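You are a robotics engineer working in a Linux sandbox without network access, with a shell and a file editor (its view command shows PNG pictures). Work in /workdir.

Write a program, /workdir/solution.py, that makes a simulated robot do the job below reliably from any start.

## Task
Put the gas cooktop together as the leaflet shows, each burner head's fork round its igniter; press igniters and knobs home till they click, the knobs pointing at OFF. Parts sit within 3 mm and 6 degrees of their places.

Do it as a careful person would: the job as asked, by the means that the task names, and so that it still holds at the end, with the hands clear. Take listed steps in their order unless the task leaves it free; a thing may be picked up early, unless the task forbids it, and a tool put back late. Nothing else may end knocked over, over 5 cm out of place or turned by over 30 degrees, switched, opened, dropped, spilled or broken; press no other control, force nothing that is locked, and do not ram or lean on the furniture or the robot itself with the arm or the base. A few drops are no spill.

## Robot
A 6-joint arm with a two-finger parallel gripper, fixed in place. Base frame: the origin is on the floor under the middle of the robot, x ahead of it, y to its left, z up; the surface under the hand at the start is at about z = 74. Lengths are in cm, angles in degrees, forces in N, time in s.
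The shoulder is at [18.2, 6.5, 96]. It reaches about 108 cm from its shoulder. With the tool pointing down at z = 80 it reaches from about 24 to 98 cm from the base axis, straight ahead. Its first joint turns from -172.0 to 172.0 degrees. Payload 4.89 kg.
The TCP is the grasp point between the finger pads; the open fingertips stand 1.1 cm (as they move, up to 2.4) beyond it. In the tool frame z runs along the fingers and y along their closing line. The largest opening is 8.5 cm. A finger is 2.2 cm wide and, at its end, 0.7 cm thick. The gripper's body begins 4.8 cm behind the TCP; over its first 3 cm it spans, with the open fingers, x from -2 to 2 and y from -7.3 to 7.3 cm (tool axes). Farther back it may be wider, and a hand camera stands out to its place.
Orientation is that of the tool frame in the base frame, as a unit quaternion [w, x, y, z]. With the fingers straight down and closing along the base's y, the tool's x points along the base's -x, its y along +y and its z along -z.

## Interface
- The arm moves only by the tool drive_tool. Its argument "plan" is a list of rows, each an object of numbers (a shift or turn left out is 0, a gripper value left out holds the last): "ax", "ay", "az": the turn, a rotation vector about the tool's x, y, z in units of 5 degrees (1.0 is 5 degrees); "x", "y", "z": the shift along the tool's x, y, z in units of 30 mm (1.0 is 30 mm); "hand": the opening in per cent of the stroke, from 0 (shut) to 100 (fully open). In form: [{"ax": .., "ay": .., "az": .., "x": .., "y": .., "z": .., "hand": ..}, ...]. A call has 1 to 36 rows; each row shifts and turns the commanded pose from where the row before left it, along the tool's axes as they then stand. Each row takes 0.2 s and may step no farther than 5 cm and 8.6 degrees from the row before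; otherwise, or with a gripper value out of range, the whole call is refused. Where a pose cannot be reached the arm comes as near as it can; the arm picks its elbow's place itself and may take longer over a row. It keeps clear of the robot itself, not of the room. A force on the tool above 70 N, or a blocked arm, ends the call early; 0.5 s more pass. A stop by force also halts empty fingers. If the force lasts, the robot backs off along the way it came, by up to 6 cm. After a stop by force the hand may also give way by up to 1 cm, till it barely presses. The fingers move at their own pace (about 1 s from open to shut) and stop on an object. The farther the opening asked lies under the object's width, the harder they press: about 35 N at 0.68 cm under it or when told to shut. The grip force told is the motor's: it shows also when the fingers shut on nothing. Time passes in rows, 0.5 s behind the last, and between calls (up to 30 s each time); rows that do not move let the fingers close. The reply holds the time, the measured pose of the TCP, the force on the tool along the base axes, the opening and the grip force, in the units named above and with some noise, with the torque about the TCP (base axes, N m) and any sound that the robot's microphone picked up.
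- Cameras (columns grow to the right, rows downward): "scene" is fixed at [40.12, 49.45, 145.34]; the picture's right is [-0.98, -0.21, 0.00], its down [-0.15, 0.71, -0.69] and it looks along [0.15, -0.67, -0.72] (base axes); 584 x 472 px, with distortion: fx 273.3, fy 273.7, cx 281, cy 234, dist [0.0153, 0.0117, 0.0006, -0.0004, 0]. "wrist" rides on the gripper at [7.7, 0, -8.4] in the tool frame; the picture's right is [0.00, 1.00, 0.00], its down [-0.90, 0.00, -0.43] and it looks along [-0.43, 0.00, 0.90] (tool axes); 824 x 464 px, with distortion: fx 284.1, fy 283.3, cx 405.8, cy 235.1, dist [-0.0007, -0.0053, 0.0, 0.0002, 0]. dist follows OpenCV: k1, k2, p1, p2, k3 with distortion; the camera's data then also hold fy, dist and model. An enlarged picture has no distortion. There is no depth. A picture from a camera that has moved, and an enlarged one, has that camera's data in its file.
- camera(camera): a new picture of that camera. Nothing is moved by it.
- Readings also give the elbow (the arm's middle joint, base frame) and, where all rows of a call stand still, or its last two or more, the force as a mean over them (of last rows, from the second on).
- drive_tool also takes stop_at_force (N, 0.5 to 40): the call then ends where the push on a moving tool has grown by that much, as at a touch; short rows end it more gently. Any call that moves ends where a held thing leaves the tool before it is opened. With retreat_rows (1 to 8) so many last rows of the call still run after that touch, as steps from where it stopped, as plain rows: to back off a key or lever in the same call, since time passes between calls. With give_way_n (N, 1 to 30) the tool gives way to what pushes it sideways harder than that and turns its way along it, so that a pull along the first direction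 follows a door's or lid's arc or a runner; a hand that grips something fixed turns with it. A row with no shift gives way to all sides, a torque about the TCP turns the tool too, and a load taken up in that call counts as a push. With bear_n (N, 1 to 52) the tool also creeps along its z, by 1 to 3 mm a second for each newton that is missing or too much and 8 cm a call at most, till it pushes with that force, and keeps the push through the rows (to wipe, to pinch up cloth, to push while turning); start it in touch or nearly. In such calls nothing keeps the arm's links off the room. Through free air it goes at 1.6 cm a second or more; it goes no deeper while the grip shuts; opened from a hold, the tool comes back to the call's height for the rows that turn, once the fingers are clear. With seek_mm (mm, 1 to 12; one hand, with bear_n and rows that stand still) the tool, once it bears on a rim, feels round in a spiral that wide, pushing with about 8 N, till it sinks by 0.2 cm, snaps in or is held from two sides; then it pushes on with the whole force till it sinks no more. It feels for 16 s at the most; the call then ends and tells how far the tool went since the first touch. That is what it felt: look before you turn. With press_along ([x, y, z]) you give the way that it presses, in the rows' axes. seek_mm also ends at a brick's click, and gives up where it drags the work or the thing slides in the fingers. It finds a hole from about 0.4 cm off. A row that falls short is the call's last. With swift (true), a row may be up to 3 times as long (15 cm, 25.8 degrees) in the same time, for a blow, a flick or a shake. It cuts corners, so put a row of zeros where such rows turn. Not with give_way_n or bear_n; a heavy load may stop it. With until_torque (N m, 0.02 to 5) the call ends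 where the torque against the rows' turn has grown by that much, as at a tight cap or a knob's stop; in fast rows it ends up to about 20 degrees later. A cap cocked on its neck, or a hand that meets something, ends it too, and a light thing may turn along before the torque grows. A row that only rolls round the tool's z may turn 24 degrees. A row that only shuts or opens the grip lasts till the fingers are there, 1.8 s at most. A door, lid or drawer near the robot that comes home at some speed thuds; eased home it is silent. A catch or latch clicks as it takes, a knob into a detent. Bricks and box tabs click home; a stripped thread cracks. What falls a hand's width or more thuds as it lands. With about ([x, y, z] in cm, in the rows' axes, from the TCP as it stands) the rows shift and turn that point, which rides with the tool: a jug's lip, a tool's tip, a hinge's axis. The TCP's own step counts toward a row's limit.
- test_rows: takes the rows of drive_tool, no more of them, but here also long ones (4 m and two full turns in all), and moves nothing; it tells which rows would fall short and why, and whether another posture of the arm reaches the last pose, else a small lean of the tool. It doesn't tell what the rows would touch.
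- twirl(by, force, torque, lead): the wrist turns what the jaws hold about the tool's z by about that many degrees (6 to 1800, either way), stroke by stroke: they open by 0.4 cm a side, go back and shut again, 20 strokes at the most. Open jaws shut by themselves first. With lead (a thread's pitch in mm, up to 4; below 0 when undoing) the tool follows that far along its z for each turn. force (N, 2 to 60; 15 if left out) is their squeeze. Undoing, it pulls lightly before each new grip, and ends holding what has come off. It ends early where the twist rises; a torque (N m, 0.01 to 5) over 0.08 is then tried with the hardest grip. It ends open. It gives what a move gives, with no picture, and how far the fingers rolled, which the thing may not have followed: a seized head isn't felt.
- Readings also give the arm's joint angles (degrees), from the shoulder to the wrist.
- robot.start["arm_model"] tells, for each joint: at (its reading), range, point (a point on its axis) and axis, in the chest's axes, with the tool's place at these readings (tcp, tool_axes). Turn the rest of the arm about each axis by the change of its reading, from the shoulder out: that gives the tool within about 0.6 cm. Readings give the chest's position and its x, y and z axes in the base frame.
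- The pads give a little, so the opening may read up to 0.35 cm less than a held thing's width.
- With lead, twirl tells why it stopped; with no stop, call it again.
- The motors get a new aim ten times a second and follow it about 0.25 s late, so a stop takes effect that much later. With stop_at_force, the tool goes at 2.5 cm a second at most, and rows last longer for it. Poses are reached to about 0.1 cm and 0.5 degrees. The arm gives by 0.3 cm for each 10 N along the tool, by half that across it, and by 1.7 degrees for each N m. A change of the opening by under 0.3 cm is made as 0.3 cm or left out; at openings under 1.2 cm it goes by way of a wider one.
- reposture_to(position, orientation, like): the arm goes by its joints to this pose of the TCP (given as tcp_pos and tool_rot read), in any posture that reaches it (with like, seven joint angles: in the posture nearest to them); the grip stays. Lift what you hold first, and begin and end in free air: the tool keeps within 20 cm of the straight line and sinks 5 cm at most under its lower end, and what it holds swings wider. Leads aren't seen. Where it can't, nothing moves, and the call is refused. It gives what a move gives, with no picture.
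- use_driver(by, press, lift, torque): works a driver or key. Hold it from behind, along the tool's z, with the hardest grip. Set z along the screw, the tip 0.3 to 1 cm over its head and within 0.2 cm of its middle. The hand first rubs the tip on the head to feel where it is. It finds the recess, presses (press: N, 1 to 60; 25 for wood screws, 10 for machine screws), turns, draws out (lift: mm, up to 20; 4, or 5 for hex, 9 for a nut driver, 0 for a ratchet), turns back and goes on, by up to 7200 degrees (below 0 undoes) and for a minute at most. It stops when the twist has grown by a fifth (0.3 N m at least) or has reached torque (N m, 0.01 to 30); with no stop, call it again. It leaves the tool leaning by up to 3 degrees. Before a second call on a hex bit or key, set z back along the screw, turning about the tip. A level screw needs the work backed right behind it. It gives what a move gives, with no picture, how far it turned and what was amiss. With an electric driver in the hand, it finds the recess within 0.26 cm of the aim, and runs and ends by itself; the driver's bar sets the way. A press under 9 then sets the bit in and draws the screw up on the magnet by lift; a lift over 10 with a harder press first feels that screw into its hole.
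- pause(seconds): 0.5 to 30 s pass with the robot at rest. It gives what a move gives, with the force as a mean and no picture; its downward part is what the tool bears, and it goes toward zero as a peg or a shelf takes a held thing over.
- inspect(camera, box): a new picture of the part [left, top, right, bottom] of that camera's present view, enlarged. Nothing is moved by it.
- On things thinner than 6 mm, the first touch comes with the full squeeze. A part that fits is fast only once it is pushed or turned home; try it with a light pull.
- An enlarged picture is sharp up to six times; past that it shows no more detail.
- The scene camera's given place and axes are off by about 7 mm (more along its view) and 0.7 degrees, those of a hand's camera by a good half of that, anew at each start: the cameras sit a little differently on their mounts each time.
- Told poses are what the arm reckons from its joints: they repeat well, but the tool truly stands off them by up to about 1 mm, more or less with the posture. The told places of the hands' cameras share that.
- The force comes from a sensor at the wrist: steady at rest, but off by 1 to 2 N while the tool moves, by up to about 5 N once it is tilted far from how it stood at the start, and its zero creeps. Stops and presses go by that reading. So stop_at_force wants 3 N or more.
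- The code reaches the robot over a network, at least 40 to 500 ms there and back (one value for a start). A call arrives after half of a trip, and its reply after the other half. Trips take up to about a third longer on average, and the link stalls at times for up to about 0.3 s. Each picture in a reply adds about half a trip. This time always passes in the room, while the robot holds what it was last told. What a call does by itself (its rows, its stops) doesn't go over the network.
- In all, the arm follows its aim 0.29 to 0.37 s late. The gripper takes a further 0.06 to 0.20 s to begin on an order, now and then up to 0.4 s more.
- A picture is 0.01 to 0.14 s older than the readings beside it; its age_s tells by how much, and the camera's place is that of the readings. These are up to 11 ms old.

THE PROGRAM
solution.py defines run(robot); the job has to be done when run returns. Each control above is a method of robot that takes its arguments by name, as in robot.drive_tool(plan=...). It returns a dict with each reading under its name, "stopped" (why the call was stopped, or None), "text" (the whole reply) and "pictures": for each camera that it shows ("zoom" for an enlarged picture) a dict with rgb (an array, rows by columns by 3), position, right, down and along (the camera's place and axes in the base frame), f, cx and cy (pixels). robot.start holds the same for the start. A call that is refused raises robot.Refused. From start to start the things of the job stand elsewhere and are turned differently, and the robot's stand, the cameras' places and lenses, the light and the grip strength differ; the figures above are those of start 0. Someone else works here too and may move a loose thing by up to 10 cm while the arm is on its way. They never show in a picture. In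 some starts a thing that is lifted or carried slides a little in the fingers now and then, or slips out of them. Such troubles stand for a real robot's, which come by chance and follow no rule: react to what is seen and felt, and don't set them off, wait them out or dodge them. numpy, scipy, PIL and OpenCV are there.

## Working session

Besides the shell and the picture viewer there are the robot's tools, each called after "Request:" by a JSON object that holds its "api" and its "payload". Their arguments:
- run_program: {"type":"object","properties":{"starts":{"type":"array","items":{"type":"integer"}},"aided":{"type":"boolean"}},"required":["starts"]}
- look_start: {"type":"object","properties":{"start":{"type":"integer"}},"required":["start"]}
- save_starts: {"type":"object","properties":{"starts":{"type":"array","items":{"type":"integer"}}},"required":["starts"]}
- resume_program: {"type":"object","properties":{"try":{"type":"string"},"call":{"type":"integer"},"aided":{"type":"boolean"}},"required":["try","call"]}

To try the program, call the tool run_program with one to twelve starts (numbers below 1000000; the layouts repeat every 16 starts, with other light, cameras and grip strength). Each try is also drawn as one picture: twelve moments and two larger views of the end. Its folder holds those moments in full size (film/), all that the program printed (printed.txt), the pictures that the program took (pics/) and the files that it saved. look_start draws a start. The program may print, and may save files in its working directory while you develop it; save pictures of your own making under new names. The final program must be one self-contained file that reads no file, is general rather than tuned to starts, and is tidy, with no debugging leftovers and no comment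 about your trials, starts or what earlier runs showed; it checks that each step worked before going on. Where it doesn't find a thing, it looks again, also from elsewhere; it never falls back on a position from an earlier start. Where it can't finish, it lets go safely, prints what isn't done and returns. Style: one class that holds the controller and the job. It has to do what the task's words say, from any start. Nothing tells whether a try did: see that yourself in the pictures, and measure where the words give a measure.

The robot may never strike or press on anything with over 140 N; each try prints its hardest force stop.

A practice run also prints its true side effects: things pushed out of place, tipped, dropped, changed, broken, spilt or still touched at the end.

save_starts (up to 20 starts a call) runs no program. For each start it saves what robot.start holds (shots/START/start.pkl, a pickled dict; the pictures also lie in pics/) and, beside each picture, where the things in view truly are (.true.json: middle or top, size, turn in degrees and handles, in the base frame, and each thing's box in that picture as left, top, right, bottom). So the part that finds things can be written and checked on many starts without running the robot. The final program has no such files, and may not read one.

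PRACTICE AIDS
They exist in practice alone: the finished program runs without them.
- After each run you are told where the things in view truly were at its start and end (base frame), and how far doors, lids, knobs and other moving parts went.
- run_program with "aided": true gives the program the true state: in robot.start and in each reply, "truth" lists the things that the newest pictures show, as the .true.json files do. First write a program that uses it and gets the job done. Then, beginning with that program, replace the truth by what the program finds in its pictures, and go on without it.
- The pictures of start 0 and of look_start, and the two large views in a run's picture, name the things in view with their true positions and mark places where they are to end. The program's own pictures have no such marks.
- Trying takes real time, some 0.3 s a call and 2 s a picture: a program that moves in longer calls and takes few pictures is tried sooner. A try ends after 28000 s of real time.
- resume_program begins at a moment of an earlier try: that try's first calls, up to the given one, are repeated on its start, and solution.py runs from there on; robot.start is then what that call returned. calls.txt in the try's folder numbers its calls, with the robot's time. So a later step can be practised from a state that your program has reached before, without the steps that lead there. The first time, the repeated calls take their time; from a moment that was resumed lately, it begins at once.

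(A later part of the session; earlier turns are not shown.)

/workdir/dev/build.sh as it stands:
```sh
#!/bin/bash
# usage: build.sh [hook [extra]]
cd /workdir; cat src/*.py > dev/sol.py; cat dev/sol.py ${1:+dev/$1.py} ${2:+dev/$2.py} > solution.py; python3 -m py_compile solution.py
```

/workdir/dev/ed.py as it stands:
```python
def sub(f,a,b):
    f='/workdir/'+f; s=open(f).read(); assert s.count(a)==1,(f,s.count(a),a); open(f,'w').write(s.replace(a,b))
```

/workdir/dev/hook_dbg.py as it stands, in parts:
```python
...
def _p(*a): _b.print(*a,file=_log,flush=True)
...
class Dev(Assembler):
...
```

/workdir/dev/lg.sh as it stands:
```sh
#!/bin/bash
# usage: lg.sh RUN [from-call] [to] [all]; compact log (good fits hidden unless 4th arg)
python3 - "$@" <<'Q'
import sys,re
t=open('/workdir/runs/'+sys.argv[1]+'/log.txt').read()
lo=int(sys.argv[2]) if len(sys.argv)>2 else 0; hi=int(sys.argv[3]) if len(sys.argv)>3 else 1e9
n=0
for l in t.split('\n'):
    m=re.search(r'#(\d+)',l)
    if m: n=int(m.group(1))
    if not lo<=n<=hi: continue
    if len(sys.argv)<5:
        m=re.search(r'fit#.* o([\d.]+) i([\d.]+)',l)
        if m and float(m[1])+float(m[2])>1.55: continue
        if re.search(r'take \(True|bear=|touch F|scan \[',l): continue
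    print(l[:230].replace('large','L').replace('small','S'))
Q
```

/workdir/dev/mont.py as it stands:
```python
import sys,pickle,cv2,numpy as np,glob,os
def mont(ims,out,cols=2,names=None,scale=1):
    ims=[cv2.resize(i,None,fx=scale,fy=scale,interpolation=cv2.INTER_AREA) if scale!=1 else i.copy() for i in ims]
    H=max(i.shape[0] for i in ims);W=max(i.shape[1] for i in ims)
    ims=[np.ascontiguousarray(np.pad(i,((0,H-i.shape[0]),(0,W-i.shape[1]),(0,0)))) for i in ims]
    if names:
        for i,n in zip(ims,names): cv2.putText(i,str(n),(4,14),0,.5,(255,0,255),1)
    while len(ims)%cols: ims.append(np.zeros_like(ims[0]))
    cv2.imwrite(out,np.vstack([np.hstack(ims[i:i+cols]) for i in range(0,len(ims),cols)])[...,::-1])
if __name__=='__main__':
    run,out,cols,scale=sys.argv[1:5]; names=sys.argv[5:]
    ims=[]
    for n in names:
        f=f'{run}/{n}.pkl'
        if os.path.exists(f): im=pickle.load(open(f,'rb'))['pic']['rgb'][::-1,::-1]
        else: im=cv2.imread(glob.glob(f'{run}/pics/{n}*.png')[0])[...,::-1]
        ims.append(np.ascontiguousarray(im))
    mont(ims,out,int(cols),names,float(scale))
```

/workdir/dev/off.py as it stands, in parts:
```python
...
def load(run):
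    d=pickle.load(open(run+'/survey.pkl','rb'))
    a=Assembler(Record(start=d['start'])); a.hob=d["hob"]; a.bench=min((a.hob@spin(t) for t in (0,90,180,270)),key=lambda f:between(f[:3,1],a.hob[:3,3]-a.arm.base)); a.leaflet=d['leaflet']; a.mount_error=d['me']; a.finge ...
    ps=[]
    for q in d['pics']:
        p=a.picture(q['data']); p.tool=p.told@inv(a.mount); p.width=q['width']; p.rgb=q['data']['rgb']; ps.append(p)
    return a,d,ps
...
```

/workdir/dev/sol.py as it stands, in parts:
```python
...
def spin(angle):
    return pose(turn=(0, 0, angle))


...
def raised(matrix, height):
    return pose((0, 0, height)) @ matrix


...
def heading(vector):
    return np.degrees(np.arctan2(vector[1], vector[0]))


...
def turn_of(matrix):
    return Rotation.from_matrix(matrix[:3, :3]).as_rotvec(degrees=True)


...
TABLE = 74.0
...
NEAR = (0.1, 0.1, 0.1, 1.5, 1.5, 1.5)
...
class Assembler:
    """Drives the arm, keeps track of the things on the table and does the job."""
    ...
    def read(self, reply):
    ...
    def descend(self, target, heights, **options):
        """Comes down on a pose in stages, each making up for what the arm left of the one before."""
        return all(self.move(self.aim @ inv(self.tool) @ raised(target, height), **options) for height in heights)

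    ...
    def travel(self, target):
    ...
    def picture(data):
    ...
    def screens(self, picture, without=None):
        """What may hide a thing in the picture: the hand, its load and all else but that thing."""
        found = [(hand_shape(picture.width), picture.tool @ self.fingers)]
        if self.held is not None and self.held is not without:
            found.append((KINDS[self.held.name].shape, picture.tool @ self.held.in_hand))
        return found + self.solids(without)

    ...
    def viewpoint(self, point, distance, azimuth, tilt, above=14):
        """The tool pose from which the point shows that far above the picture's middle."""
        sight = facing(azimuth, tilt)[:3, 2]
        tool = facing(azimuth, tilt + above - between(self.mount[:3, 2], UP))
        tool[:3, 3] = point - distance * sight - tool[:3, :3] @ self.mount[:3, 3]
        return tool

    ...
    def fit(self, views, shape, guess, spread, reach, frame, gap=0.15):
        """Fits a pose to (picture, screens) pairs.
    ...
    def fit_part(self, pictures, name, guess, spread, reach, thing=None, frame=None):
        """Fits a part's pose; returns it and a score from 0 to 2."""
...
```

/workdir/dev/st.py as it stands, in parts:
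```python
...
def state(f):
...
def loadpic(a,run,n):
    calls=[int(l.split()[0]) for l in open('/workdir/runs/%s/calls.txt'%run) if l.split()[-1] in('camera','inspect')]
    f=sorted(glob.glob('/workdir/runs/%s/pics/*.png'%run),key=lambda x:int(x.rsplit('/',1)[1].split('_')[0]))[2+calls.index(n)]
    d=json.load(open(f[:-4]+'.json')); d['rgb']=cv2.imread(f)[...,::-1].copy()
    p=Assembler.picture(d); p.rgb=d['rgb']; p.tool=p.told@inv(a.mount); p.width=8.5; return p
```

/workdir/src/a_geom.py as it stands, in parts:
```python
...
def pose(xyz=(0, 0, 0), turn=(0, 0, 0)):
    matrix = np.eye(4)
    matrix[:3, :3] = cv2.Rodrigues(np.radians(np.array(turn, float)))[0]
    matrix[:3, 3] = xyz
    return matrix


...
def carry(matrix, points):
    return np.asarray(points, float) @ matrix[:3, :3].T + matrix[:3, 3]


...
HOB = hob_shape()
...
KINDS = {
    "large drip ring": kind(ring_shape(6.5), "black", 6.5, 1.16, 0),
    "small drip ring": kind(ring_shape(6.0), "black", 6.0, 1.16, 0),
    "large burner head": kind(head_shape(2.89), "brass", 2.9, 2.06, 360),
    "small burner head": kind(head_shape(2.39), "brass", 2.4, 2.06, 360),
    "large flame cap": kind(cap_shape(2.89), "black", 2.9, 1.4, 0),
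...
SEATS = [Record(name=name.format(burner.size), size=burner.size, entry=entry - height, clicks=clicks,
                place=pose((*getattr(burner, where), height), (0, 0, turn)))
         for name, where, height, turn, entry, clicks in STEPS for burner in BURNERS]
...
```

```bash
cd /workdir; grep -h "lower (\|calibrate\|find_fingers" runs/025_start11/log.txt | cut -c1-120; grep -h "calibrate\|find_fingers" runs/025_start1[023]/log.txt | cut -c1-120; cat > dev/t13.py <<'E'
from st import *
run='025_start11'
a,d,_=state('/workdir/runs/%s/plan134.pkl'%run)
for n in (143,144,151):
    p=loadpic(a,run,n); print(n, (inv(a.hob)@p.tool)[:3,3], turn_of(inv(a.hob)@p.tool), p.focal)
import json,glob
calls=[int(l.split()[0]) for l in open('/workdir/runs/%s/calls.txt'%run) if l.split()[-1] in('camera','inspect')]
f=sorted(glob.glob('/workdir/runs/%s/pics/*.png'%run),key=lambda x:int(x.rsplit('/',1)[1].split('_')[0]))[2+calls.index(143)]
print(open(f[:-4]+'.json').read()[:900])
E
cd dev; python3 t13.py
```

```text
#15 calibrate (True, '(69.91 -36.33 78.99|-0.0 -0.0 -130.6)', '(-0.20 0.02 0.06|-0.1 -0.4 -0.1)') 
#16 find_fingers (-0.14 -0.12 -0.03|0.0 -0.0 0.0) 
#54 lower (True, '(0.02 0.05 0.50|0.5 -0.1 0.1)', 'Fz', -0.5) 
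#71 lower (True, '(-0.03 -0.03 0.57|-0.5 -0.1 -0.3)', 'Fz', 1.7) 
#93 lower (True, '(0.00 -0.05 0.13|0.2 0.4 0.3)', 'Fz', 13.4) 
#130 lower (True, '(0.10 -0.24 -0.05|-0.3 -0.1 0.2)', 'Fz', 6.4) 
#148 lower (False, '(0.06 -0.09 0.67|-0.0 0.0 -0.2)', 'Fz', 4.8) 
#157 lower (False, '(0.04 -0.07 0.64|-0.0 0.1 -0.1)', 'Fz', 4.5) 
#186 lower (False, '(0.02 -0.07 0.67|-0.2 -0.1 0.1)', 'Fz', 3.6) 
#195 lower (False, '(0.02 -0.06 0.72|-0.0 -0.3 -0.0)', 'Fz', 4.5) 
#204 lower (True, '(-0.05 -0.19 -0.01|0.5 0.8 -0.0)', 'Fz', 0.9) 
#222 lower (False, '(-0.01 -0.11 0.89|0.1 0.2 -0.0)', 'Fz', 0.3) 
#230 lower (False, '(-0.02 -0.02 0.85|-0.1 -0.3 -0.3)', 'Fz', 4.5) 
#240 lower (True, '(-0.21 -0.15 0.02|0.4 2.8 -1.7)', 'Fz', 0.3) 
#257 lower (True, '(0.02 0.01 0.04|-0.2 -0.2 0.2)', 'Fz', 0.3) 
#274 lower (True, '(0.06 0.03 0.05|0.2 -0.0 0.2)', 'Fz', 0.9) 
#291 lower (True, '(-0.04 -0.00 0.11|0.2 0.2 0.1)', 'Fz', -2.7) 
#308 lower (True, '(0.06 0.04 0.10|-0.1 -0.0 -0.1)', 'Fz', -2.9) 
#325 lower (True, '(0.07 -0.01 0.06|-0.3 0.1 0.1)', 'Fz', -0.1) 
#342 lower (True, '(0.02 0.01 0.05|-0.1 -0.0 -0.2)', 'Fz', -0.7) 
#365 lower (True, '(0.08 0.01 -0.02|-0.1 -0.3 0.3)', 'Fz', 13.0) 
#388 lower (True, '(0.10 -0.01 0.00|-0.1 -0.1 -0.0)', 'Fz', 11.6) 
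#15 calibrate (True, '(68.26 -18.95 78.98|-0.0 -0.0 -135.6)', '(0.22 -0.48 -0.13|0.0 -0.1 -0.3)') 
#16 find_fingers (-0.16 0.04 -0.00|-0.0 -0.0 0.0) 
#15 calibrate (True, '(77.12 -21.96 79.14|-0.0 -0.0 -135.0)', '(0.22 -0.09 1.04|0.3 -0.1 0.2)') 
#16 find_fingers (0.03 -0.02 -0.09|-0.0 0.0 0.0) 
#15 calibrate (True, '(66.57 -26.20 78.97|-0.0 -0.0 -135.0)', '(-0.36 -0.02 -0.05|0.2 -0.2 -0.0)') 
#16 find_fingers (0.04 0.10 0.00|0.0 -0.0 -0.0) 
143 [-8.47  3.54  6.88] [  90.62 -155.33   -0.47] [455.6 455.6]
144 [-8.48  3.54  6.88] [  90.66 -155.3    -0.46] [778.4 778.4]
151 [-8.64  3.54  6.64] [-90.61 155.17   0.5 ] [453.9 453.9]
{"position": [75.42, -25.13, 94.34], "right": [0.9404, 0.34, 0.0047], "down": [0.305, -0.8494, 0.4306], "along": [0.1505, -0.4036, -0.9025], "f": 455.6, "cx": 403.5, "cy": 265.9, "age_s": 0.021}
```

```bash
cd /workdir; sed -n 150,330p src/a_geom.py
```

```text
    y = width / 2
    section = [(0, 0), (0.35, 0), (0.7, 0), (1.0, 0.3), (1.2, 0.6), (1.3, 1.1), (1.35, 1.6),
               (1.4, 2.2), (1.45, 2.8), (1.5, 3.4)]
    section += [(out, back) for out in (0, 0.7) for back in np.arange(0.4, 3.8, 0.4)]
    tips = [(x * (1.0 if out <= 0.7 else 0.7), s * (y + out), tip - back)
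            for x in np.linspace(-1.1, 1.1, 7) for s in (-1, 1) for out, back in section]
    link = [(y + out, tip - 3.9) for out in (0.3, 1.0, 1.8, 2.5)]
    link += list(np.linspace((y + 3.1, tip - 4.6), (6.2 + y / 4, -6.3), 5))
    link += [(out, -6) for out in (0, 1.5, 3)] + [(6.8, -8.5)]
    rest = [(x, s * out, z) for x in (-1.8, -0.6, 0.6, 1.8) for s in (-1, 1) for out, z in link]
    rest += [(4 * np.cos(a), 4 * np.sin(a), z) for a in np.arange(12) * np.pi / 6
             for z in (-10.3, -13, -16, -20)]
    rest += list(product((-5.6, -3), (-2.5, 0, 2.5), (-8.3, -10.3, -12.4)))
    rest += list(product((6.5, 8.3, 10.1), (-2.5, 0, 2.5), (-8.3, -10, -11.8)))
    return np.array(tips), np.array(rest, float)


# ---------------------------------------------------------------- the kit
# The cooktop's frame lies on its steel deck: x to the right, y away from the knobs.

TABLE = 74.0
DECK = 5.0
PORTS = 28
BURNERS = [Record(size=size, centre=np.array([x, 3.55]), disc=disc, crown=crown,
                  socket=np.array([x, 3.55]) + (crown + 0.85) / np.sqrt(2),
                  valve=np.array([x, -8.45]))
           for size, x, disc, crown in (("large", -8.2, 4.6, 2.9), ("small", 8.2, 4.1, 2.4))]
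HOB = hob_shape()
LEAFLET = [box((-21, 0, 0), (21, 0.2, 30))]
LEAFLET_LEAN = pose(turn=(-28, 0, 0))


def kind(shape, colour, radius, height, period, count=1, rest=np.eye(4)):
    """period: the turn after which it looks the same (0: any); rest: how it lies on a flat top."""
    return Record(shape=shape, colour=colour, radius=radius, height=height, period=period,
                  count=count, rest=rest)


KINDS = {
    "large drip ring": kind(ring_shape(6.5), "black", 6.5, 1.16, 0),
    "small drip ring": kind(ring_shape(6.0), "black", 6.0, 1.16, 0),
    "large burner head": kind(head_shape(2.89), "brass", 2.9, 2.06, 360),
    "small burner head": kind(head_shape(2.39), "brass", 2.4, 2.06, 360),
    "large flame cap": kind(cap_shape(2.89), "black", 2.9, 1.4, 0),
    "small flame cap": kind(cap_shape(2.39), "black", 2.4, 1.4, 0),
    "igniter": kind([lathe([(0, -0.9), (0.2, -0.9), (0.295, -0.8), (0.295, 0), (0.595, 0),
                            (0.595, 1.46), (0.445, 1.61), (0.075, 1.61), (0.075, 2.0), (0, 2.0)])],
                    "white", 1.0, 2.0, 0, 2, pose((-0.45, 0, 0.6), (0, -90, 0))),
    "pan support": kind(support_shape(), "black", 7.5, 5.32, 90, 2),
    "bezel": kind([tube(1.27, 2.5, 0, 0.76, 0.135, 0.065)], "chrome", 2.5, 0.76, 0, 2),
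    "knob": kind([peg(1.89, 0, 1.68, 0.1), box((-0.58, -1.79, 1.68), (0.58, 1.79, 2.98)),
                  box((-0.155, 0.3, 2.985), (0.155, 1.7, 2.985), "mark")],
                 "black", 1.9, 2.98, 360, 2),
    "holder": kind([box((-5.5, -1.8, 0), (5.5, 1.8, 1.55))]
                   + [lathe([(0.385, 1.555), (0, 1.555)], (x, 0)) for x in (-3, 3)],
                   "wood", 1.8, 1.55, 180),
}

# The leaflet's steps: the part, where it goes, its height and turn there, the height at which it
# first meets the cooktop, and whether it has to be pressed till it clicks.
STEPS = [("{} drip ring", "centre", 0.0, 0, 1.8, False),
         ("igniter", "socket", 1.78, 0, 2.7, True),
         ("{} burner head", "centre", 0.94, 45, 2.9, False),
         ("{} flame cap", "centre", 2.45, 0, 3.3, False),
         ("pan support", "centre", 0.0, 0, 0.9, False),
         ("bezel", "valve", 0.0, 0, 1.2, False),
         ("knob", "valve", 0.85, 0, 2.3, True)]
SEATS = [Record(name=name.format(burner.size), size=burner.size, entry=entry - height, clicks=clicks,
                place=pose((*getattr(burner, where), height), (0, 0, turn)))
         for name, where, height, turn, entry, clicks in STEPS for burner in BURNERS]

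# ---------------------------------------------------------------- rays and edges


def cast(shape, eye, rays):
    """The distance along each ray from the eye to the shape (infinite for a miss)."""
    nearest = np.full(len(rays), np.inf)
    with np.errstate(all="ignore"):
        for sort, a, b in shape:
            if sort == "lathe":
                o = eye - a
                dd, od, oo = (rays[:, :2] ** 2).sum(1), rays[:, :2] @ o[:2], o[:2] @ o[:2]
                near = np.flatnonzero(oo - od ** 2 / dd <= b[:, 0].max() ** 2)
                dd, od, dz, hit = dd[near], od[near], rays[near, 2], nearest[near]
                for (r0, z0), (r1, z1) in zip(b[:-1], b[1:]):
                    if z0 == z1:
                        t = (z0 - o[2]) / dz
                        rr = oo + 2 * t * od + t * t * dd
                        on = (t > 0) & ((rr - r0 * r0) * (rr - r1 * r1) <= 0)
                        hit = np.where(on, np.minimum(hit, t), hit)
                        continue
                    slope = (r1 - r0) / (z1 - z0)
                    r = r0 + slope * (o[2] - z0)
                    qa, qb = dd - (slope * dz) ** 2, od - r * slope * dz
                    root = np.sqrt(qb * qb - qa * (oo - r * r))
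                    for t in ((-qb - root) / qa, (-qb + root) / qa):
                        z = o[2] + t * dz
                        hit = np.where((t > 0) & ((z - z0) * (z - z1) <= 0), np.minimum(hit, t), hit)
                nearest[near] = hit
            elif sort != "mark":
                t0, t1 = (a - eye) / rays, (b - eye) / rays
                enter, leave = np.minimum(t0, t1).max(1), np.maximum(t0, t1).min(1)
                nearest = np.where((enter <= leave) & (enter > 0), np.minimum(nearest, enter), nearest)
    return nearest


def circle(centre, radius, gap):
    angles = np.linspace(0, 2 * np.pi, max(12, int(2 * np.pi * radius / gap)), endpoint=False) + 0.1
    out = np.column_stack([np.cos(angles), np.sin(angles), 0 * angles])
    return centre + radius * out, np.cross(UP, out)


def line(a, b, gap):
    count = max(2, int(norm(b - a) / gap))
    shares = 0.06 + 0.88 * (np.arange(count) + 0.5) / count
    return a + shares[:, None] * (b - a), np.tile(unit(b - a), (count, 1))


def edges_of(shape, eye, gap):
    """Points on the edges that show from the eye, their tangents, and which are on the outline."""
    pieces = []
    for sort, a, b in shape:
        if sort == "lathe":
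            pieces += [circle(a + z * UP, r, gap) for r, z in b if r > 0]
            o = eye - a
            for (r0, z0), (r1, z1) in zip(b[:-1], b[1:]):
                if r0 == r1 and z1 > z0 + 0.15:
                    spread = np.degrees(np.arccos(r0 / max(r0, norm(o[:2]))))
                    for side in (-spread, spread):
                        foot = a + r0 * spin(heading(o) + side)[:3, 0]
                        pieces.append(line(foot + z0 * UP, foot + z1 * UP, gap))
        elif sort != "mass":
            for corner, axis in product(set(product(*zip(a, b))), range(3)):
                if corner[axis] == a[axis] and b[axis] > a[axis] + 0.25:
                    pieces.append(line(np.array(corner), np.where(np.arange(3) == axis, b, corner), gap))
    points, tangents = map(np.vstack, zip(*pieces))
    rays = points - eye
    distance, across = norm(rays, axis=1), np.cross(unit(rays), tangents)
    left, right = (cast(shape, eye, unit(rays + s * unit(across))) for s in (-0.012, 0.012))
    shows = ((np.maximum(left, right) > distance - 0.06) & (np.minimum(left, right) < distance + 0.6)
             & (norm(across, axis=1) > 0.25))
    return points[shows], tangents[shows], (np.isinf(left) | np.isinf(right))[shows]


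@lru_cache(maxsize=None)
def hull_of(name):
    """Points all over a part's edges."""
    eyes = [(1.0, 1, 900), (1.0, 1, -900), (900.0, 1, 1), (-900.0, 1, 1)]
    gap = 0.15 + KINDS[name].radius / 10
    return np.vstack([edges_of(KINDS[name].shape, np.array(eye), gap)[0] for eye in eyes])


def stencil_of(shape):
    """Level edges of an upright shape for the coarse search: point, tangent, low and high end."""
    pieces = []
    for sort, a, b in shape:
        if sort == "lathe":
            walls = [(r0, min(z0, z1), max(z0, z1)) for (r0, z0), (r1, z1) in zip(b[:-1], b[1:])
                     if r0 == r1 and (r0 == b[:, 0].max() or z1 < z0) and r0 > 0.5]
            pieces += [(*circle(a, r, max(0.45, r / 5)), low, high) for r, low, high in walls]
        elif sort == "block" and (b - a)[:2].max() > 1:
            corners = np.array([a, (b[0], a[1], 0), b, (a[0], b[1], 0)]) * (1, 1, 0)
            pieces += [(*line(p, q, max(0.5, norm(q - p) / 9)), a[2], b[2])
                       for p, q in zip(corners, np.roll(corners, 1, 0)) if norm(q - p) > 1]
    return np.array([(*p[:2], heading(t), low, high) for points, tangents, low, high in pieces
                     for p, t in zip(points, tangents)])


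def middle_of(name):
    """The middle of a part's height on its axis."""
    return np.array([0, 0, (hull_of(name)[:, 2].min() + hull_of(name)[:, 2].max()) / 2])


def turned(stencil, period, step):
    """An upright stencil at each turn, as (attitude, stencil)."""
    return [(spin(turn), np.column_stack([stencil[:, :2] @ spin(turn)[:2, :2].T, stencil[:, 2] + turn,
                                          stencil[:, 3:]]))
            for turn in np.arange(0, max(period, 1), step)]


@lru_cache(maxsize=None)
```

```bash
cd /workdir; grep -n "def hob_shape" -A22 src/a_geom.py; cat > dev/t13.py <<'E'
from st import *
run='025_start11'
for plan,name,ns,si in ((134,'large burner head',(143,144,181,182),4),(208,'small burner head',(217,218),5)):
  a,d,_=state('/workdir/runs/%s/plan%d.pkl'%(run,plan))
  seat=SEATS[si]; goal=a.hob@seat.place
  th=[t for t in a.things if t.name==name][0]
  for n in ns:
    p=loadpic(a,run,n); p.width=KINDS[name].radius*2
    guess=goal.copy(); guess[:3,3]=carry(p.tool@a.fingers,(0,0,0)); guess[2,3]=goal[2,3]+seat.entry+1
    th.in_hand=inv(p.tool)@guess; a.held=th
    pl,s=a.fit_part([p],name,guess,(0.2,0.2,0.2,1.5,1.5,2),0.5,th)
    pl,s=a.fit_part([p],name,pl,NEAR,0.3,th)
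    th.in_hand=inv(p.tool)@pl
    print(n,'head',round(s,2),(inv(goal)@pl)[:3,3],turn_of(inv(goal)@pl), 'tool y in goal',(inv(goal)@p.tool)[:2,1])
    for label,shape in (('all',HOB),('burner',[x for x in HOB if x[0]=='lathe' and norm(x[1][:2]-seat.place[:2,3])<0.1])):
      for sz in (0.02,0.2):
        place,q=a.fit([(p,a.screens(p,HOB)+[(HOB,a.hob)]*(label!='all'))],shape,a.hob,(0.1,0.1,sz,0,0,0.15*(label=='all')),0.35,pose(goal[:3,3]))
        print('    ',label,sz,(inv(goal)@place@seat.place)[:3,3],round(q.inner,2),round(q.outline,2))
E
cd dev; python3 t13.py
```

```text
115:def hob_shape():
116-    shape = [box((-16.98, -12.42, -0.08), (16.98, 12.06, 0)),
117-             box((-16.9, -12.35, -DECK), (16.9, 12.0, -0.1), "mass")]
118-    for burner in BURNERS:
119-        shape += [tube(0.55, 0.89, 0, 0.44, 0.08, 0.02, burner.centre + corner)
120-                  for corner in product((-7.1, 7.1), repeat=2)]
121-        shape += [peg(burner.disc, 0, 0.8, 0.15, burner.centre),
122-                  tube(1.97, 2.39, 0.8, 1.79, 0.09, 0.04, burner.centre),
123-                  peg(0.295, 0.8, 1.08, 0.09, burner.centre),
124-                  tube(0.345, 0.595, 0.8, 1.78, 0.055, 0.01, burner.socket),
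125-                  peg(1.195, 0, 0.845, 0.09, burner.valve),
126-                  peg(0.295, 0.845, 2.245, 0.095, burner.valve)]
127-    return shape
128-
129-
130-def reach_of(width):
131-    """How far the fingertips stand beyond the TCP at this opening."""
132-    return np.sqrt(5.749 ** 2 - (width / 2 - 0.565) ** 2) - 3.3
133-
134-
135-def hand_shape(width):
136-    """The fingers as the hand camera sees them, in the tool frame."""
137-    y, tip = width / 2, reach_of(width)
143 head 1.79 [0.03 0.14 3.01] [ 0.27 -0.05  0.25] tool y in goal [-0.27  0.96]
     all 0.02 [ 0.02 -0.02  0.02] 0.77 0.87
     all 0.2 [ 0.02 -0.03  0.04] 0.77 0.95
     burner 0.02 [ 0.01 -0.03  0.  ] 0.77 0.51
     burner 0.2 [ 0.01 -0.03  0.04] 0.77 0.44
144 head 1.86 [-0.    0.14  3.04] [0.2  0.36 0.3 ] tool y in goal [-0.27  0.96]
     all 0.02 [ 0.03 -0.01  0.03] 0.86 0.94
     all 0.2 [ 0.01 -0.02  0.06] 0.88 0.96
     burner 0.02 [ 0.02 -0.01  0.01] 0.86 0.6
     burner 0.2 [ 0.02 -0.02  0.02] 0.85 0.57
181 head 1.8 [0.02 0.22 3.06] [ 0.19 -0.28  0.2 ] tool y in goal [-0.  1.]
     all 0.02 [ 0.02 -0.02  0.04] 0.77 0.98
     all 0.2 [ 0.02 -0.02  0.07] 0.79 0.96
     burner 0.02 [ 0.02 -0.03  0.  ] 0.77 0.49
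     burner 0.2 [ 0.01 -0.03  0.05] 0.77 0.36
182 head 1.81 [-0.01  0.23  3.09] [ 0.21 -0.03  0.26] tool y in goal [-0.  1.]
     all 0.02 [ 0.04 -0.02  0.05] 0.84 1.0
     all 0.2 [ 0.01 -0.02  0.1 ] 0.86 0.97
     burner 0.02 [ 0.03 -0.02  0.02] 0.81 0.73
     burner 0.2 [ 0.02 -0.02  0.04] 0.82 0.75
217 head 1.78 [0.13 0.19 2.83] [-0.27 -0.61 -0.26] tool y in goal [0.51 0.86]
     all 0.02 [-0.02 -0.06  0.03] 0.8 0.75
     all 0.2 [-0.03 -0.05  0.08] 0.83 1.0
     burner 0.02 [-0.03 -0.08  0.01] 0.89 0.35
     burner 0.2 [-0.05 -0.07  0.07] 0.89 0.28
218 head 1.83 [0.08 0.21 2.88] [-0.02 -0.12 -0.18] tool y in goal [0.51 0.86]
     all 0.02 [-0.03 -0.08  0.04] 0.93 1.0
     all 0.2 [-0.04 -0.07  0.06] 0.93 1.0
     burner 0.02 [-0.03 -0.08  0.02] 0.99 0.68
     burner 0.2 [-0.04 -0.07  0.04] 0.99 0.71
```

```bash
cd /workdir; cat dev/x_res.py; sed -n 80,200p dev/hook_dbg.py
```

```text
def _restore(robot,f,cls=Dev):
    r=_Rob(robot); r.start=_pk.load(open(f.rsplit('/',1)[0]+'/start.pkl','rb')); a=cls(r); d=_pk.load(open(f,'rb')); r.n=int(f[-7:-4])
    a.hob=d['hob']; a.bench=d['bench']; a.mount_error=d['me']; a.fingers=d['fingers']; a.fixtures=[(LEAFLET,p) for p in d['fixtures']]; a.ground=d['ground']
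    a.things=[Record(name=t['name'],pose=t['pose'],flat=t['flat'],seat=None if t['seat'] is None else SEATS[t['seat']]) for t in d['things']]
    a.clicked=[id(t.seat) for t in a.things if t.seat]
    a.read(r.pause(seconds=0.5)); a.aim=a.tool.copy(); _pk.dump(dict(r.start),open('start.pkl','wb'))
    return a
class _Enough(Exception): pass
def run(robot):
    f,n=open('/workdir/dev/res.txt').read().split(); a=_restore(robot,'/workdir/runs/'+f); goal=len(a.open_seats())-int(n); adv=a.advance
    def advance(seat):
        a.count=getattr(a,'count',0)+1
        if len(a.open_seats())<=goal or a.count>int(n)+4: raise _Enough
        return adv(seat)
    a.advance=advance
    try: a.assemble()
    except _Enough: pass
    except Exception: _p(_tb.format_exc())
    a.view(a.hob[:3,3],40); a.snap(a.around(a.hob[:3,3],19))
_wrap('review',lambda s,r:r)
_wrap('advance',lambda s,r,seat:'==== %s %s %s open %d t=%.0f cpu=%.0f'%(seat.size,seat.name,r,len(s.open_seats()),s.reply['t'],_t.process_time()))
def _go(a):
    _pk.dump(dict(a.robot.start),open('start.pkl','wb'))
    try: a.work()
    except Exception: _p(_tb.format_exc()); _b.print(_tb.format_exc()[-600:])
    finally:
        if a.hob is not None and a.held is None: a.snap(a.around(a.hob[:3,3],19))
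def run(robot): _go(Dev(_Rob(robot)))
```

```bash
cd /workdir; python3 - <<'E'
import sys; sys.path.insert(0,'dev')
from ed import sub
sub('dev/hook_dbg.py','def _go(a):','''def _descend(self,target,heights,**o):
    for h in heights:
        ok=Assembler.descend(self,target,[h],**o)
        if self.held is not None: _p('   stage h=%.2f err'%h,self.tool[:3,3]-raised(target,h)[:3,3],turn_of(self.tool@inv(target)),'F',self.force)
        if not ok: return False
    return True
Dev.descend=_descend
def _go(a):''')
E
sed -i 's/take \\(True|bear=|/take \\(True|stage h=|bear=|/' dev/lg.sh; grep -n "stage" dev/lg.sh
echo "025_start11/plan134.pkl 2" > dev/res.txt; dev/build.sh hook_dbg x_res
```

```text
15:        if re.search(r'take \(True|stage h=|bear=|touch F|scan \[',l): continue
```

Request:
{"api": "resume_program", "payload": {"try": "025_start11", "call": 134}}

```text
start 11: the program ran to its end; ended at 338 s after 55 calls; force stops 0; side effects: none; picture: runs/026_start11/film.png
truly, at the start (base frame, cm): two-burner cooktop body middle [69.7, -36.1, 77.6], turned -131.0 degrees; large drip ring middle [82.4, 4.2, 74.6], turned 42.0 degrees; large burner head middle [91.0, -23.5, 75.0], turned 19.0 degrees; large flame cap middle [64.1, -11.4, 74.7], turned -116.0 degrees; pan support middle [105.9, -15.2, 76.7], turned 25.0 degrees; chrome bezel middle [86.3, -10.6, 74.4], turned -118.0 degrees; small drip ring middle [28.3, -58.8, 74.6], turned 161.0 degrees; small burner head middle [61.6, -61.7, 75.0], turned 67.0 degrees; small flame cap middle [41.7, -36.7, 74.7], turned -54.0 degrees; pan support middle [49.6, -71.1, 76.7], turned 111.0 degrees; chrome bezel middle [52.1, -52.3, 74.4], turned -27.0 degrees; gas knob middle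 [72.9, -2.4, 75.5], turned -78.0 degrees; white igniter middle [53.6, -25.9, 74.6], turned -13.0 degrees; gas knob middle [47.9, -46.2, 75.5], turned -14.0 degrees; white igniter middle [49.0, -31.9, 74.6], turned -3.0 degrees
truly, at the end (base frame, cm): two-burner cooktop body middle [69.7, -36.1, 77.6], turned -131.0 degrees; large drip ring middle [77.9, -32.4, 79.6], turned 18.0 degrees; large burner head middle [77.9, -33.0, 81.0], turned -86.0 degrees; large flame cap middle [64.1, -11.4, 74.7], turned -116.0 degrees; pan support middle [105.9, -15.2, 76.7], turned 25.0 degrees; chrome bezel middle [86.3, -10.6, 74.4], turned -118.0 degrees; small drip ring middle [67.1, -44.7, 79.6], turned -165.0 degrees; small burner head middle [67.2, -45.5, 81.0], turned -85.0 degrees; small flame cap middle [41.7, -36.7, 74.7], turned -54.0 degrees; pan support middle [49.6, -71.1, 76.7], turned 111.0 degrees; chrome bezel middle [52.1, -52.3, 74.4], turned -27.0 degrees; gas knob middle [72.9, -2.4, 75.5], turned -78.0 degrees; white igniter middle [67.4, -48.0, 81.4], turned 139.0 degrees; gas knob middle [47.9, -46.2, 75.5], turned -14.0 degrees; white igniter middle [78.1, -36.1, 81.4], turned -153.0 degrees; gas cooktop leaflet middle [88.5, -61.4, 87.3], turned -146.0 degrees
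```

```bash
cd /workdir; dev/lg.sh 026_start11 0 999 all | cut -c1-150 | head -60
```

```text
#135 plan L burner head at (-23.0 7.4 -4.98 tilt 0) cost 0.6 w5.8 tilt 0->0 open 7.6 seat 
   fit#137 L burner head d=(-0.02 -0.02 0.04|0.0 0.0 0.6) o1.00 i0.91 s1.00 
#142 take (True, 'w', 5.8) 
   fit#144 hob d=(0.03 -0.01 0.02|0.0 0.0 -0.0) o0.90 i0.75 s0.14 
   fit#145 L burner head d=(0.02 0.01 0.01|0.0 0.1 0.1) o1.00 i0.85 s1.00 
   stage h=2.66 err [ 0.07 -0.02  0.08] [ 0.26 -0.03  0.19] F [ 0.1 -0.5 -0.9]
   stage h=2.26 err [-0.05  0.02 -0.07] [-0.25  0.05 -0.22] F [-0.2  0.  -0.8]
   #148 stop=4 stop: row 21: touch F [-0.6, -0.7, 1.2] w 5.8 z 82.83 
   stage h=-0.25 err [-0.07 -0.05  0.25] [-0.09  0.08 -0.06] F [-0.6 -0.7  1.2]
#148 lower (True, '(0.05 -0.08 0.00|-0.1 -0.1 -0.1)', 'Fz', 1.2) 
   fit#152 L burner head d=(-0.04 0.10 0.02|-0.0 0.0 -0.5) o0.94 i0.95 s0.99 
#152 advance ==== L L burner head True open 9 t=279 cpu=3 
#152 plan S burner head at (25.2 10.7 -4.97 tilt 0) cost 0.8 w4.8 tilt 0->0 open 6.6 seat 
   fit#154 S burner head d=(-0.01 0.07 0.04|0.0 0.0 0.1) o0.99 i0.95 s1.00 
#159 take (True, 'w', 4.76) 
   fit#161 hob d=(0.01 -0.06 0.01|0.0 0.0 -0.0) o0.98 i0.84 s0.25 
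   fit#162 S burner head d=(0.07 -0.04 -0.04|0.3 0.3 -0.9) o0.98 i0.81 s1.00 
   stage h=2.66 err [0.   0.   0.07] [-0.21 -0.17 -0.17] F [ 0.5 -0.3 -0.7]
   stage h=2.26 err [ 0.01 -0.05  0.01] [ 0.21  0.24 -0.17] F [-0.1 -0.5 -0.9]
   #165 stop=4 stop: row 10: touch F [-0.6, -0.2, 0.3] w 4.76 z 84.58 
   stage h=-0.25 err [-0.04 -0.05  1.74] [-0.1   0.31 -0.33] F [-0.6 -0.2  0.3]
   #166 bear=5 stop:  F [-3.1, 0.9, 3.0] w 4.76 z 84.38 
#166 lower (False, '(0.09 -0.07 1.29|-0.1 -0.1 -0.2)', 'Fz', 3.0) 
   fit#169 hob d=(0.03 -0.03 0.04|0.0 0.0 -0.1) o0.67 i0.81 s0.25 
   fit#170 S burner head d=(0.06 -0.03 0.01|-1.4 -2.4 -0.3) o1.00 i0.86 s1.00 
   stage h=2.66 err [ 0.01 -0.06 -0.01] [ 0.42 -0.07 -0.06] F [ 0.6  0.  -0.4]
   stage h=2.26 err [ 0.01  0.04 -0.03] [-0.05  0.04 -0.06] F [ 0.2  0.1 -0.9]
   #173 stop=4 stop: row 10: touch F [-0.7, 0.2, 0.4] w 4.76 z 84.55 
   stage h=-0.25 err [-0.01 -0.03  1.68] [-0.05  0.04 -0.06] F [-0.7  0.2  0.4]
   #174 bear=5 stop:  F [-3.5, -0.7, 3.6] w 4.76 z 84.41 
#174 lower (False, '(0.06 -0.05 1.29|-0.1 -0.4 -0.2)', 'Fz', 3.6) 
   fit#177 hob d=(0.02 -0.03 0.03|0.0 0.0 -0.1) o0.72 i0.82 s0.24 
   fit#178 S burner head d=(0.04 -0.02 0.01|-1.0 -1.8 -0.4) o1.00 i0.86 s1.00 
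   stage h=2.66 err [0.08 0.01 0.03] [ 0.07 -0.43  0.13] F [ 0.3  0.3 -0.8]
   stage h=2.26 err [0.01 0.02 0.04] [0.05 0.24 0.15] F [ 0.3 -0.1 -1. ]
   #181 stop=4 stop: row 10: touch F [0.3, -0.3, 0.2] w 4.76 z 84.54 
   stage h=-0.25 err [-0.05  0.01  1.69] [-0.16  0.38 -0.01] F [ 0.3 -0.3  0.2]
   #182 bear=5 stop:  F [-3.4, -1.0, 1.8] w 4.76 z 84.19 
   #183 bear=8 seek=3 stop: row 8: it sank and bears again, or is held from two sides F [-0.3, 0.8, 1.1] w 4.76 z 83.12 
#183 lower (True, '(-0.07 -0.21 0.02|0.2 0.4 1.1)', 'Fz', 1.1) 
   fit#187 S burner head d=(-0.04 0.03 0.03|0.1 -0.0 0.4) o0.97 i0.96 s0.97 
#187 advance ==== S S burner head True open 8 t=334 cpu=6 
```

```bash
cd /workdir; dev/lg.sh 025_start11 110 134 all | cut -c1-150 | head -30; python3 - <<'E'
import cv2,numpy as np,glob
fs=sorted(glob.glob('runs/025_start11/fit1[12]*.jpg')+glob.glob('runs/025_start11/fit134.jpg'));print(fs)
E
```

```text
#110 attitudes ['(3.4 -18.1 -4.33 tilt 90)', '(3.2 -17.1 -5.94 tilt 100)'] 
#112 triangulate (1.86, 3.6, '(3.4 -18.1 -4.40 tilt 90)') 
#112 examine ('(3.4 -18.1 -4.40 tilt 90)', 'flat', '') [5s]
#112 search igniter missing [] [5s]
#112 plan igniter at (3.4 -18.1 -4.40 tilt 90) cost 2.4 w1.2 tilt 40->50 open 2.2 seat 
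   fit#114 igniter d=(0.05 -0.00 0.06|0.1 0.0 0.0) o0.99 i0.97 s1.00 
#119 take (True, 'w', 1.16) 
   fit#121 hob d=(-0.00 -0.04 -0.00|0.0 0.0 -0.1) o0.98 i0.84 s0.22 
   fit#122 igniter d=(0.08 0.00 0.02|0.4 0.3 -0.0) o0.96 i0.99 s0.99 
   #125 stop=4 stop: row 7: touch F [-0.9, -0.2, 0.3] w 1.16 z 83.38 
   #126 bear=5 stop:  F [-1.0, 0.9, 4.5] w 1.16 z 83.38 
   #127 bear=8 seek=3 stop: row 8: it sank and bears again, or is held from two sides F [-0.9, 1.1, 0.2] w 1.16 z 82.6 
   #128 bear=14 stop:  F [-4.8, 4.0, 14.0] w 1.16 z 82.46 snap
#130 lower (True, '(0.10 -0.24 -0.05|-0.3 -0.1 0.2)', 'Fz', 6.4) 
   fit#134 igniter d=(0.04 0.02 0.13|0.3 0.1 -0.0) o0.99 i1.00 s1.00 
#134 advance ==== S igniter True open 10 t=248 cpu=39 
#134 plan L burner head at (-23.0 7.4 -4.98 tilt 0) cost 0.6 w5.8 tilt 0->0 open 7.6 seat 
['runs/025_start11/fit114.jpg', 'runs/025_start11/fit121.jpg', 'runs/025_start11/fit122.jpg', 'runs/025_start11/fit134.jpg']
```

```bash
cd /workdir; python3 - <<'E'
import cv2,numpy as np,glob
ims=[cv2.imread('runs/025_start11/fit%03d.jpg'%n) for n in (121,122,134,244)]
cv2.imwrite('v/m.png',np.vstack([np.hstack(ims[:2]),np.hstack(ims[2:])]))
E
```

```text
(no output)
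```

View /workdir/v/m.png

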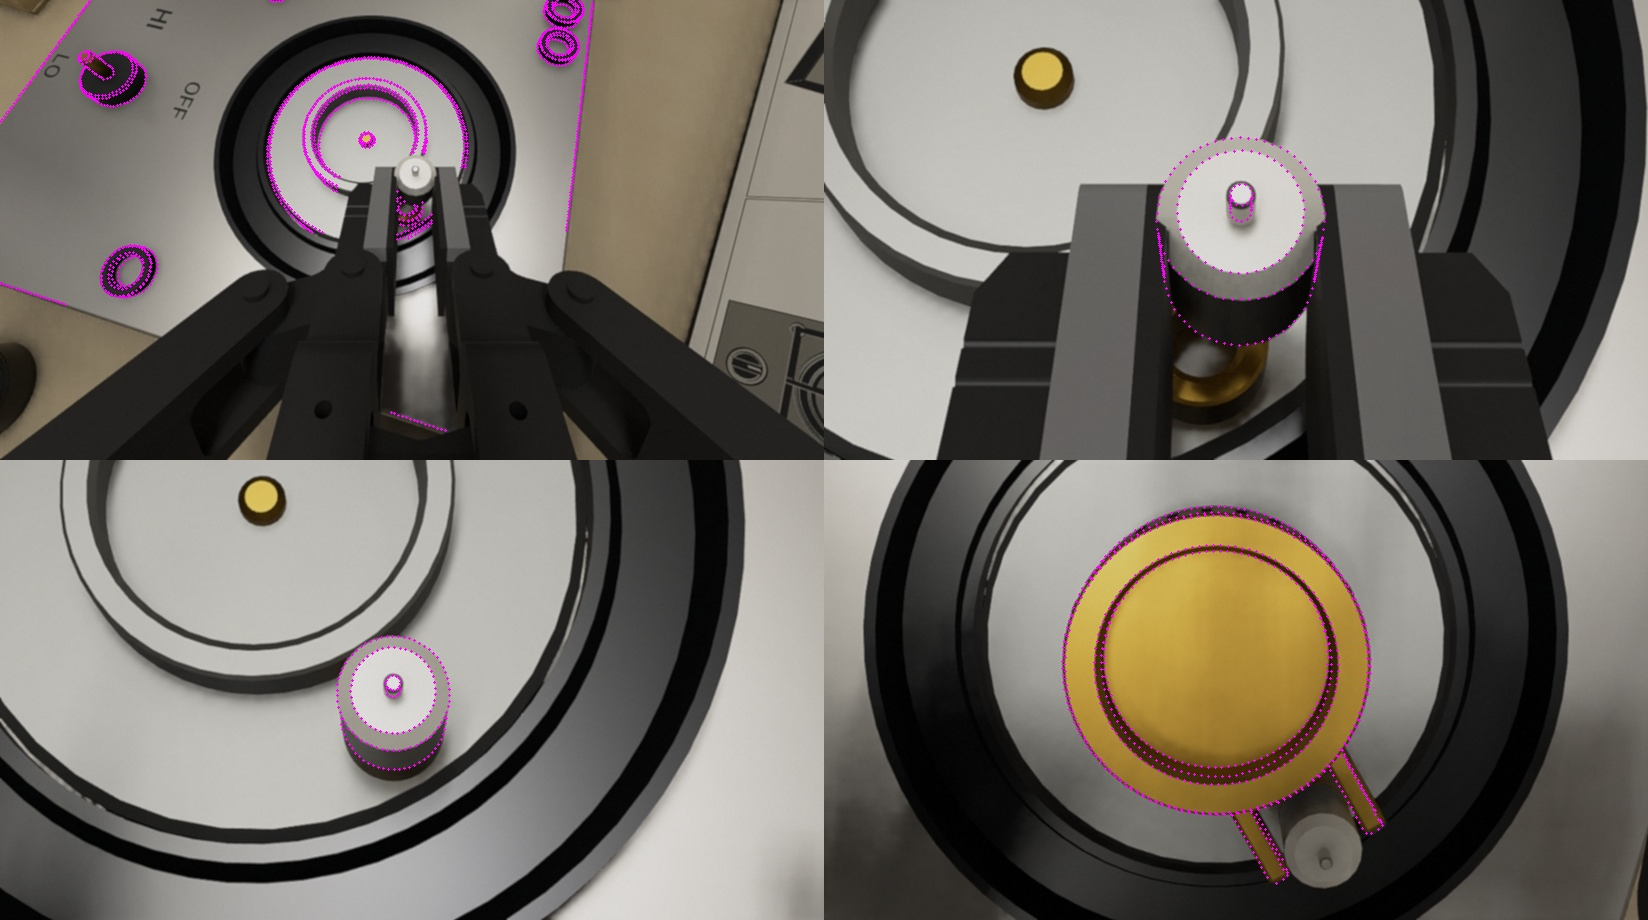

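```bash
cd /workdir; cat > dev/t13.py <<'E'
from st import *
run='025_start11'
a,d,_=state('/workdir/runs/%s/plan112.pkl'%run)
name='igniter'; seat=SEATS[3]; goal=a.hob@seat.place
th=a.things[d['thing']]
for n in (121,122):
    p=loadpic(a,run,n); p.width=1.16
    g=pose(goal[:3,3])@spin(heading(p.tool[:3,1])-90)
    best=None
    for dx in (-1.5,-1,-.5,0,.5):
      guess=g@pose((0,0,seat.entry+1))
      guess[:3,3]+= ((p.tool@a.fingers)[:3,3]-guess[:3,3])@p.tool[:3,1]*p.tool[:3,1]
      th.in_hand=inv(p.tool)@guess; a.held=th
      pl,s=a.fit_part([p],name,guess,(0.2,0.2,0.2,1.5,1.5,2),0.5,th)
      pl,s=a.fit_part([p],name,pl,NEAR,0.3,th); break
    th.in_hand=inv(p.tool)@pl
    print(n,'ign',round(s,2),(inv(g)@pl)[:3,3],turn_of(inv(g)@pl), 'tool',(inv(g)@p.tool)[:3,3],'in hand',th.in_hand[:3,3], 'y axis', g[:3,1])
    for label,shape in (('all',HOB),('burner',[x for x in HOB if x[0]=='lathe' and norm(x[1][:2]-seat.place[:2,3])<4]),('socket',[x for x in HOB if x[0]=='lathe' and norm(x[1][:2]-seat.place[:2,3])<0.1])):
      for sz in (0.02,):
        place,q=a.fit([(p,a.screens(p,HOB)+[(HOB,a.hob)]*(label!='all'))],shape,a.hob,(0.1,0.1,sz,0,0,0.15*(label=='all')),0.35,pose(goal[:3,3]),gap=0.05)
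        print('    ',label,sz,(inv(g)@place@seat.place)[:3,3],round(q.inner,2),round(q.outline,2))
E
cd dev; python3 t13.py
```

```text
121 ign 1.91 [-0.11  0.2   1.93] [-0.17  0.92 -0.  ] tool [1.75 0.33 3.65] in hand [-0.11 -0.14  2.54] y axis [ 0.9  -0.43  0.  ]
     all 0.02 [-0.01 -0.05 -0.  ] 0.84 0.99
     burner 0.02 [-0.   -0.06 -0.  ] 0.86 0.66
     socket 0.02 [-0.   -0.07 -0.  ] 0.9 0.84
122 ign 1.95 [-0.1   0.24  1.94] [ 0.64  0.18 -0.  ] tool [1.74 0.34 3.66] in hand [-0.12 -0.11  2.52] y axis [ 0.9  -0.43  0.  ]
     all 0.02 [ 0.01 -0.06  0.01] 0.94 0.0
     burner 0.02 [ 0.01 -0.06  0.  ] 0.96 0.68
     socket 0.02 [ 0.01 -0.06  0.  ] 0.84 0.93
```

```bash
cd /workdir; cat > dev/t14.py <<'E'
from st import *
np.set_printoptions(precision=3)
for f in [f'/workdir/shots/{s}/start.pkl' for s in range(16)]+['/workdir/runs/025_start11/start.pkl']:
    st=pickle.load(open(f,'rb')); a=Assembler(Record(start=st))
    print(f[-22:],a.mount[:3,3],turn_of(a.mount),st['tcp_pos'],st['tool_rot'])
E
cd dev; python3 t14.py
```

```text
kdir/shots/0/start.pkl [ 7.797  0.06  -8.434] [-19.979 -20.039  88.39 ] [43.83, -42.06, 103.69] [-0.001, 0.0, 1.0, 0.0]
kdir/shots/1/start.pkl [ 7.78   0.017 -8.47 ] [-19.871 -20.052  88.351] [20.63, -50.18, 110.52] [0.0, 0.0, 1.0, 0.001]
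kdir/shots/2/start.pkl [ 7.81  0.02 -8.45] [-19.927 -20.001  88.406] [34.31, -37.03, 106.11] [0.0, 0.0, 1.0, 0.0]
kdir/shots/3/start.pkl [ 7.61   0.018 -8.44 ] [-19.966 -20.053  88.434] [56.03, -1.67, 108.04] [0.0, -0.001, 1.0, -0.001]
kdir/shots/4/start.pkl [ 7.61  -0.065 -8.44 ] [-20.051 -19.891  88.257] [56.03, 1.58, 102.73] [0.0, 0.001, 1.0, 0.0]
kdir/shots/5/start.pkl [ 7.76  0.03 -8.46] [-19.89  -20.002  88.45 ] [16.48, -41.11, 104.37] [0.0, 0.0, 1.0, 0.0]
kdir/shots/6/start.pkl [ 7.563  0.05  -8.455] [-20.024 -19.96   88.354] [52.5, 26.17, 109.69] [0.001, 0.0, 1.0, 0.0]
kdir/shots/7/start.pkl [ 7.61 -0.09 -8.44] [-20.024 -20.032  88.307] [33.7, -35.27, 110.79] [0.0, 0.0, 1.0, 0.0]
kdir/shots/8/start.pkl [ 7.56  -0.037 -8.47 ] [-19.953 -19.975  88.452] [54.85, 11.31, 100.45] [0.0, 0.0, 1.0, -0.001]
kdir/shots/9/start.pkl [ 7.793  0.01  -8.446] [-19.853 -19.942  88.39 ] [55.69, 6.84, 102.42] [0.001, 0.0, 1.0, 0.0]
dir/shots/10/start.pkl [ 7.58   0.023 -8.47 ] [-20.032 -19.892  88.411] [44.44, -19.51, 100.85] [0.0, 0.0, 1.0, -0.001]
dir/shots/11/start.pkl [ 7.57 -0.06 -8.47] [-19.939 -20.069  88.406] [23.4, -54.7, 103.65] [0.0, 0.0, 1.0, 0.0]
dir/shots/12/start.pkl [ 7.763 -0.02  -8.476] [-19.963 -19.978  88.361] [45.2, -40.18, 105.48] [0.001, 0.0, 1.0, 0.0]
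dir/shots/13/start.pkl [ 7.707  0.073 -8.455] [-20.026 -19.877  88.455] [40.8, -18.88, 105.42] [-0.001, 0.0, 1.0, -0.001]
dir/shots/14/start.pkl [ 7.68   0.065 -8.45 ] [-19.975 -19.922  88.343] [50.02, -14.73, 103.33] [0.0, 0.001, 1.0, 0.0]
dir/shots/15/start.pkl [ 7.583 -0.09  -8.465] [-19.953 -19.986  88.464] [57.41, 1.71, 108.47] [0.001, 0.0, 1.0, 0.0]
/025_start11/start.pkl [ 7.57 -0.06 -8.47] [-19.939 -20.069  88.406] [23.4, -54.7, 103.65] [0.0, 0.0, 1.0, 0.0]
```

```bash
cd /workdir; cat > dev/x_mount.py <<'E'
def run(robot):
    np.set_printoptions(precision=3)
    a=Assembler(robot); print('start',a.mount[:3,3],turn_of(a.mount))
    def show(tag):
        p=a.picture(robot.camera(camera='wrist')['pictures']['wrist']); m=inv(a.tool)@p.told
        q=a.picture(robot.inspect(camera='wrist',box=[200,100,600,325])['pictures']['zoom']); n=inv(a.tool)@q.told
        print(tag,m[:3,3],turn_of(m),'zoom',n[:3,3], 'tool',a.tool[:3,3])
    show('at start')
    a.read(robot.pause(seconds=0.5)); show('pause')
    for az,tilt,roll in ((0,30,0),(-30,10,60),(-50,40,-70),(20,10,120)):
        point=carry(spin(az),(70,0,TABLE)); a.travel(a.viewpoint(point,45,az+roll,tilt)); show('moved')
        print('  ',{k:v for k,v in a.reply.items() if k in('pictures',)}.get('pictures',{}).keys())
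E
cat dev/sol.py dev/x_mount.py > solution.py
```

```text
(no output)
```

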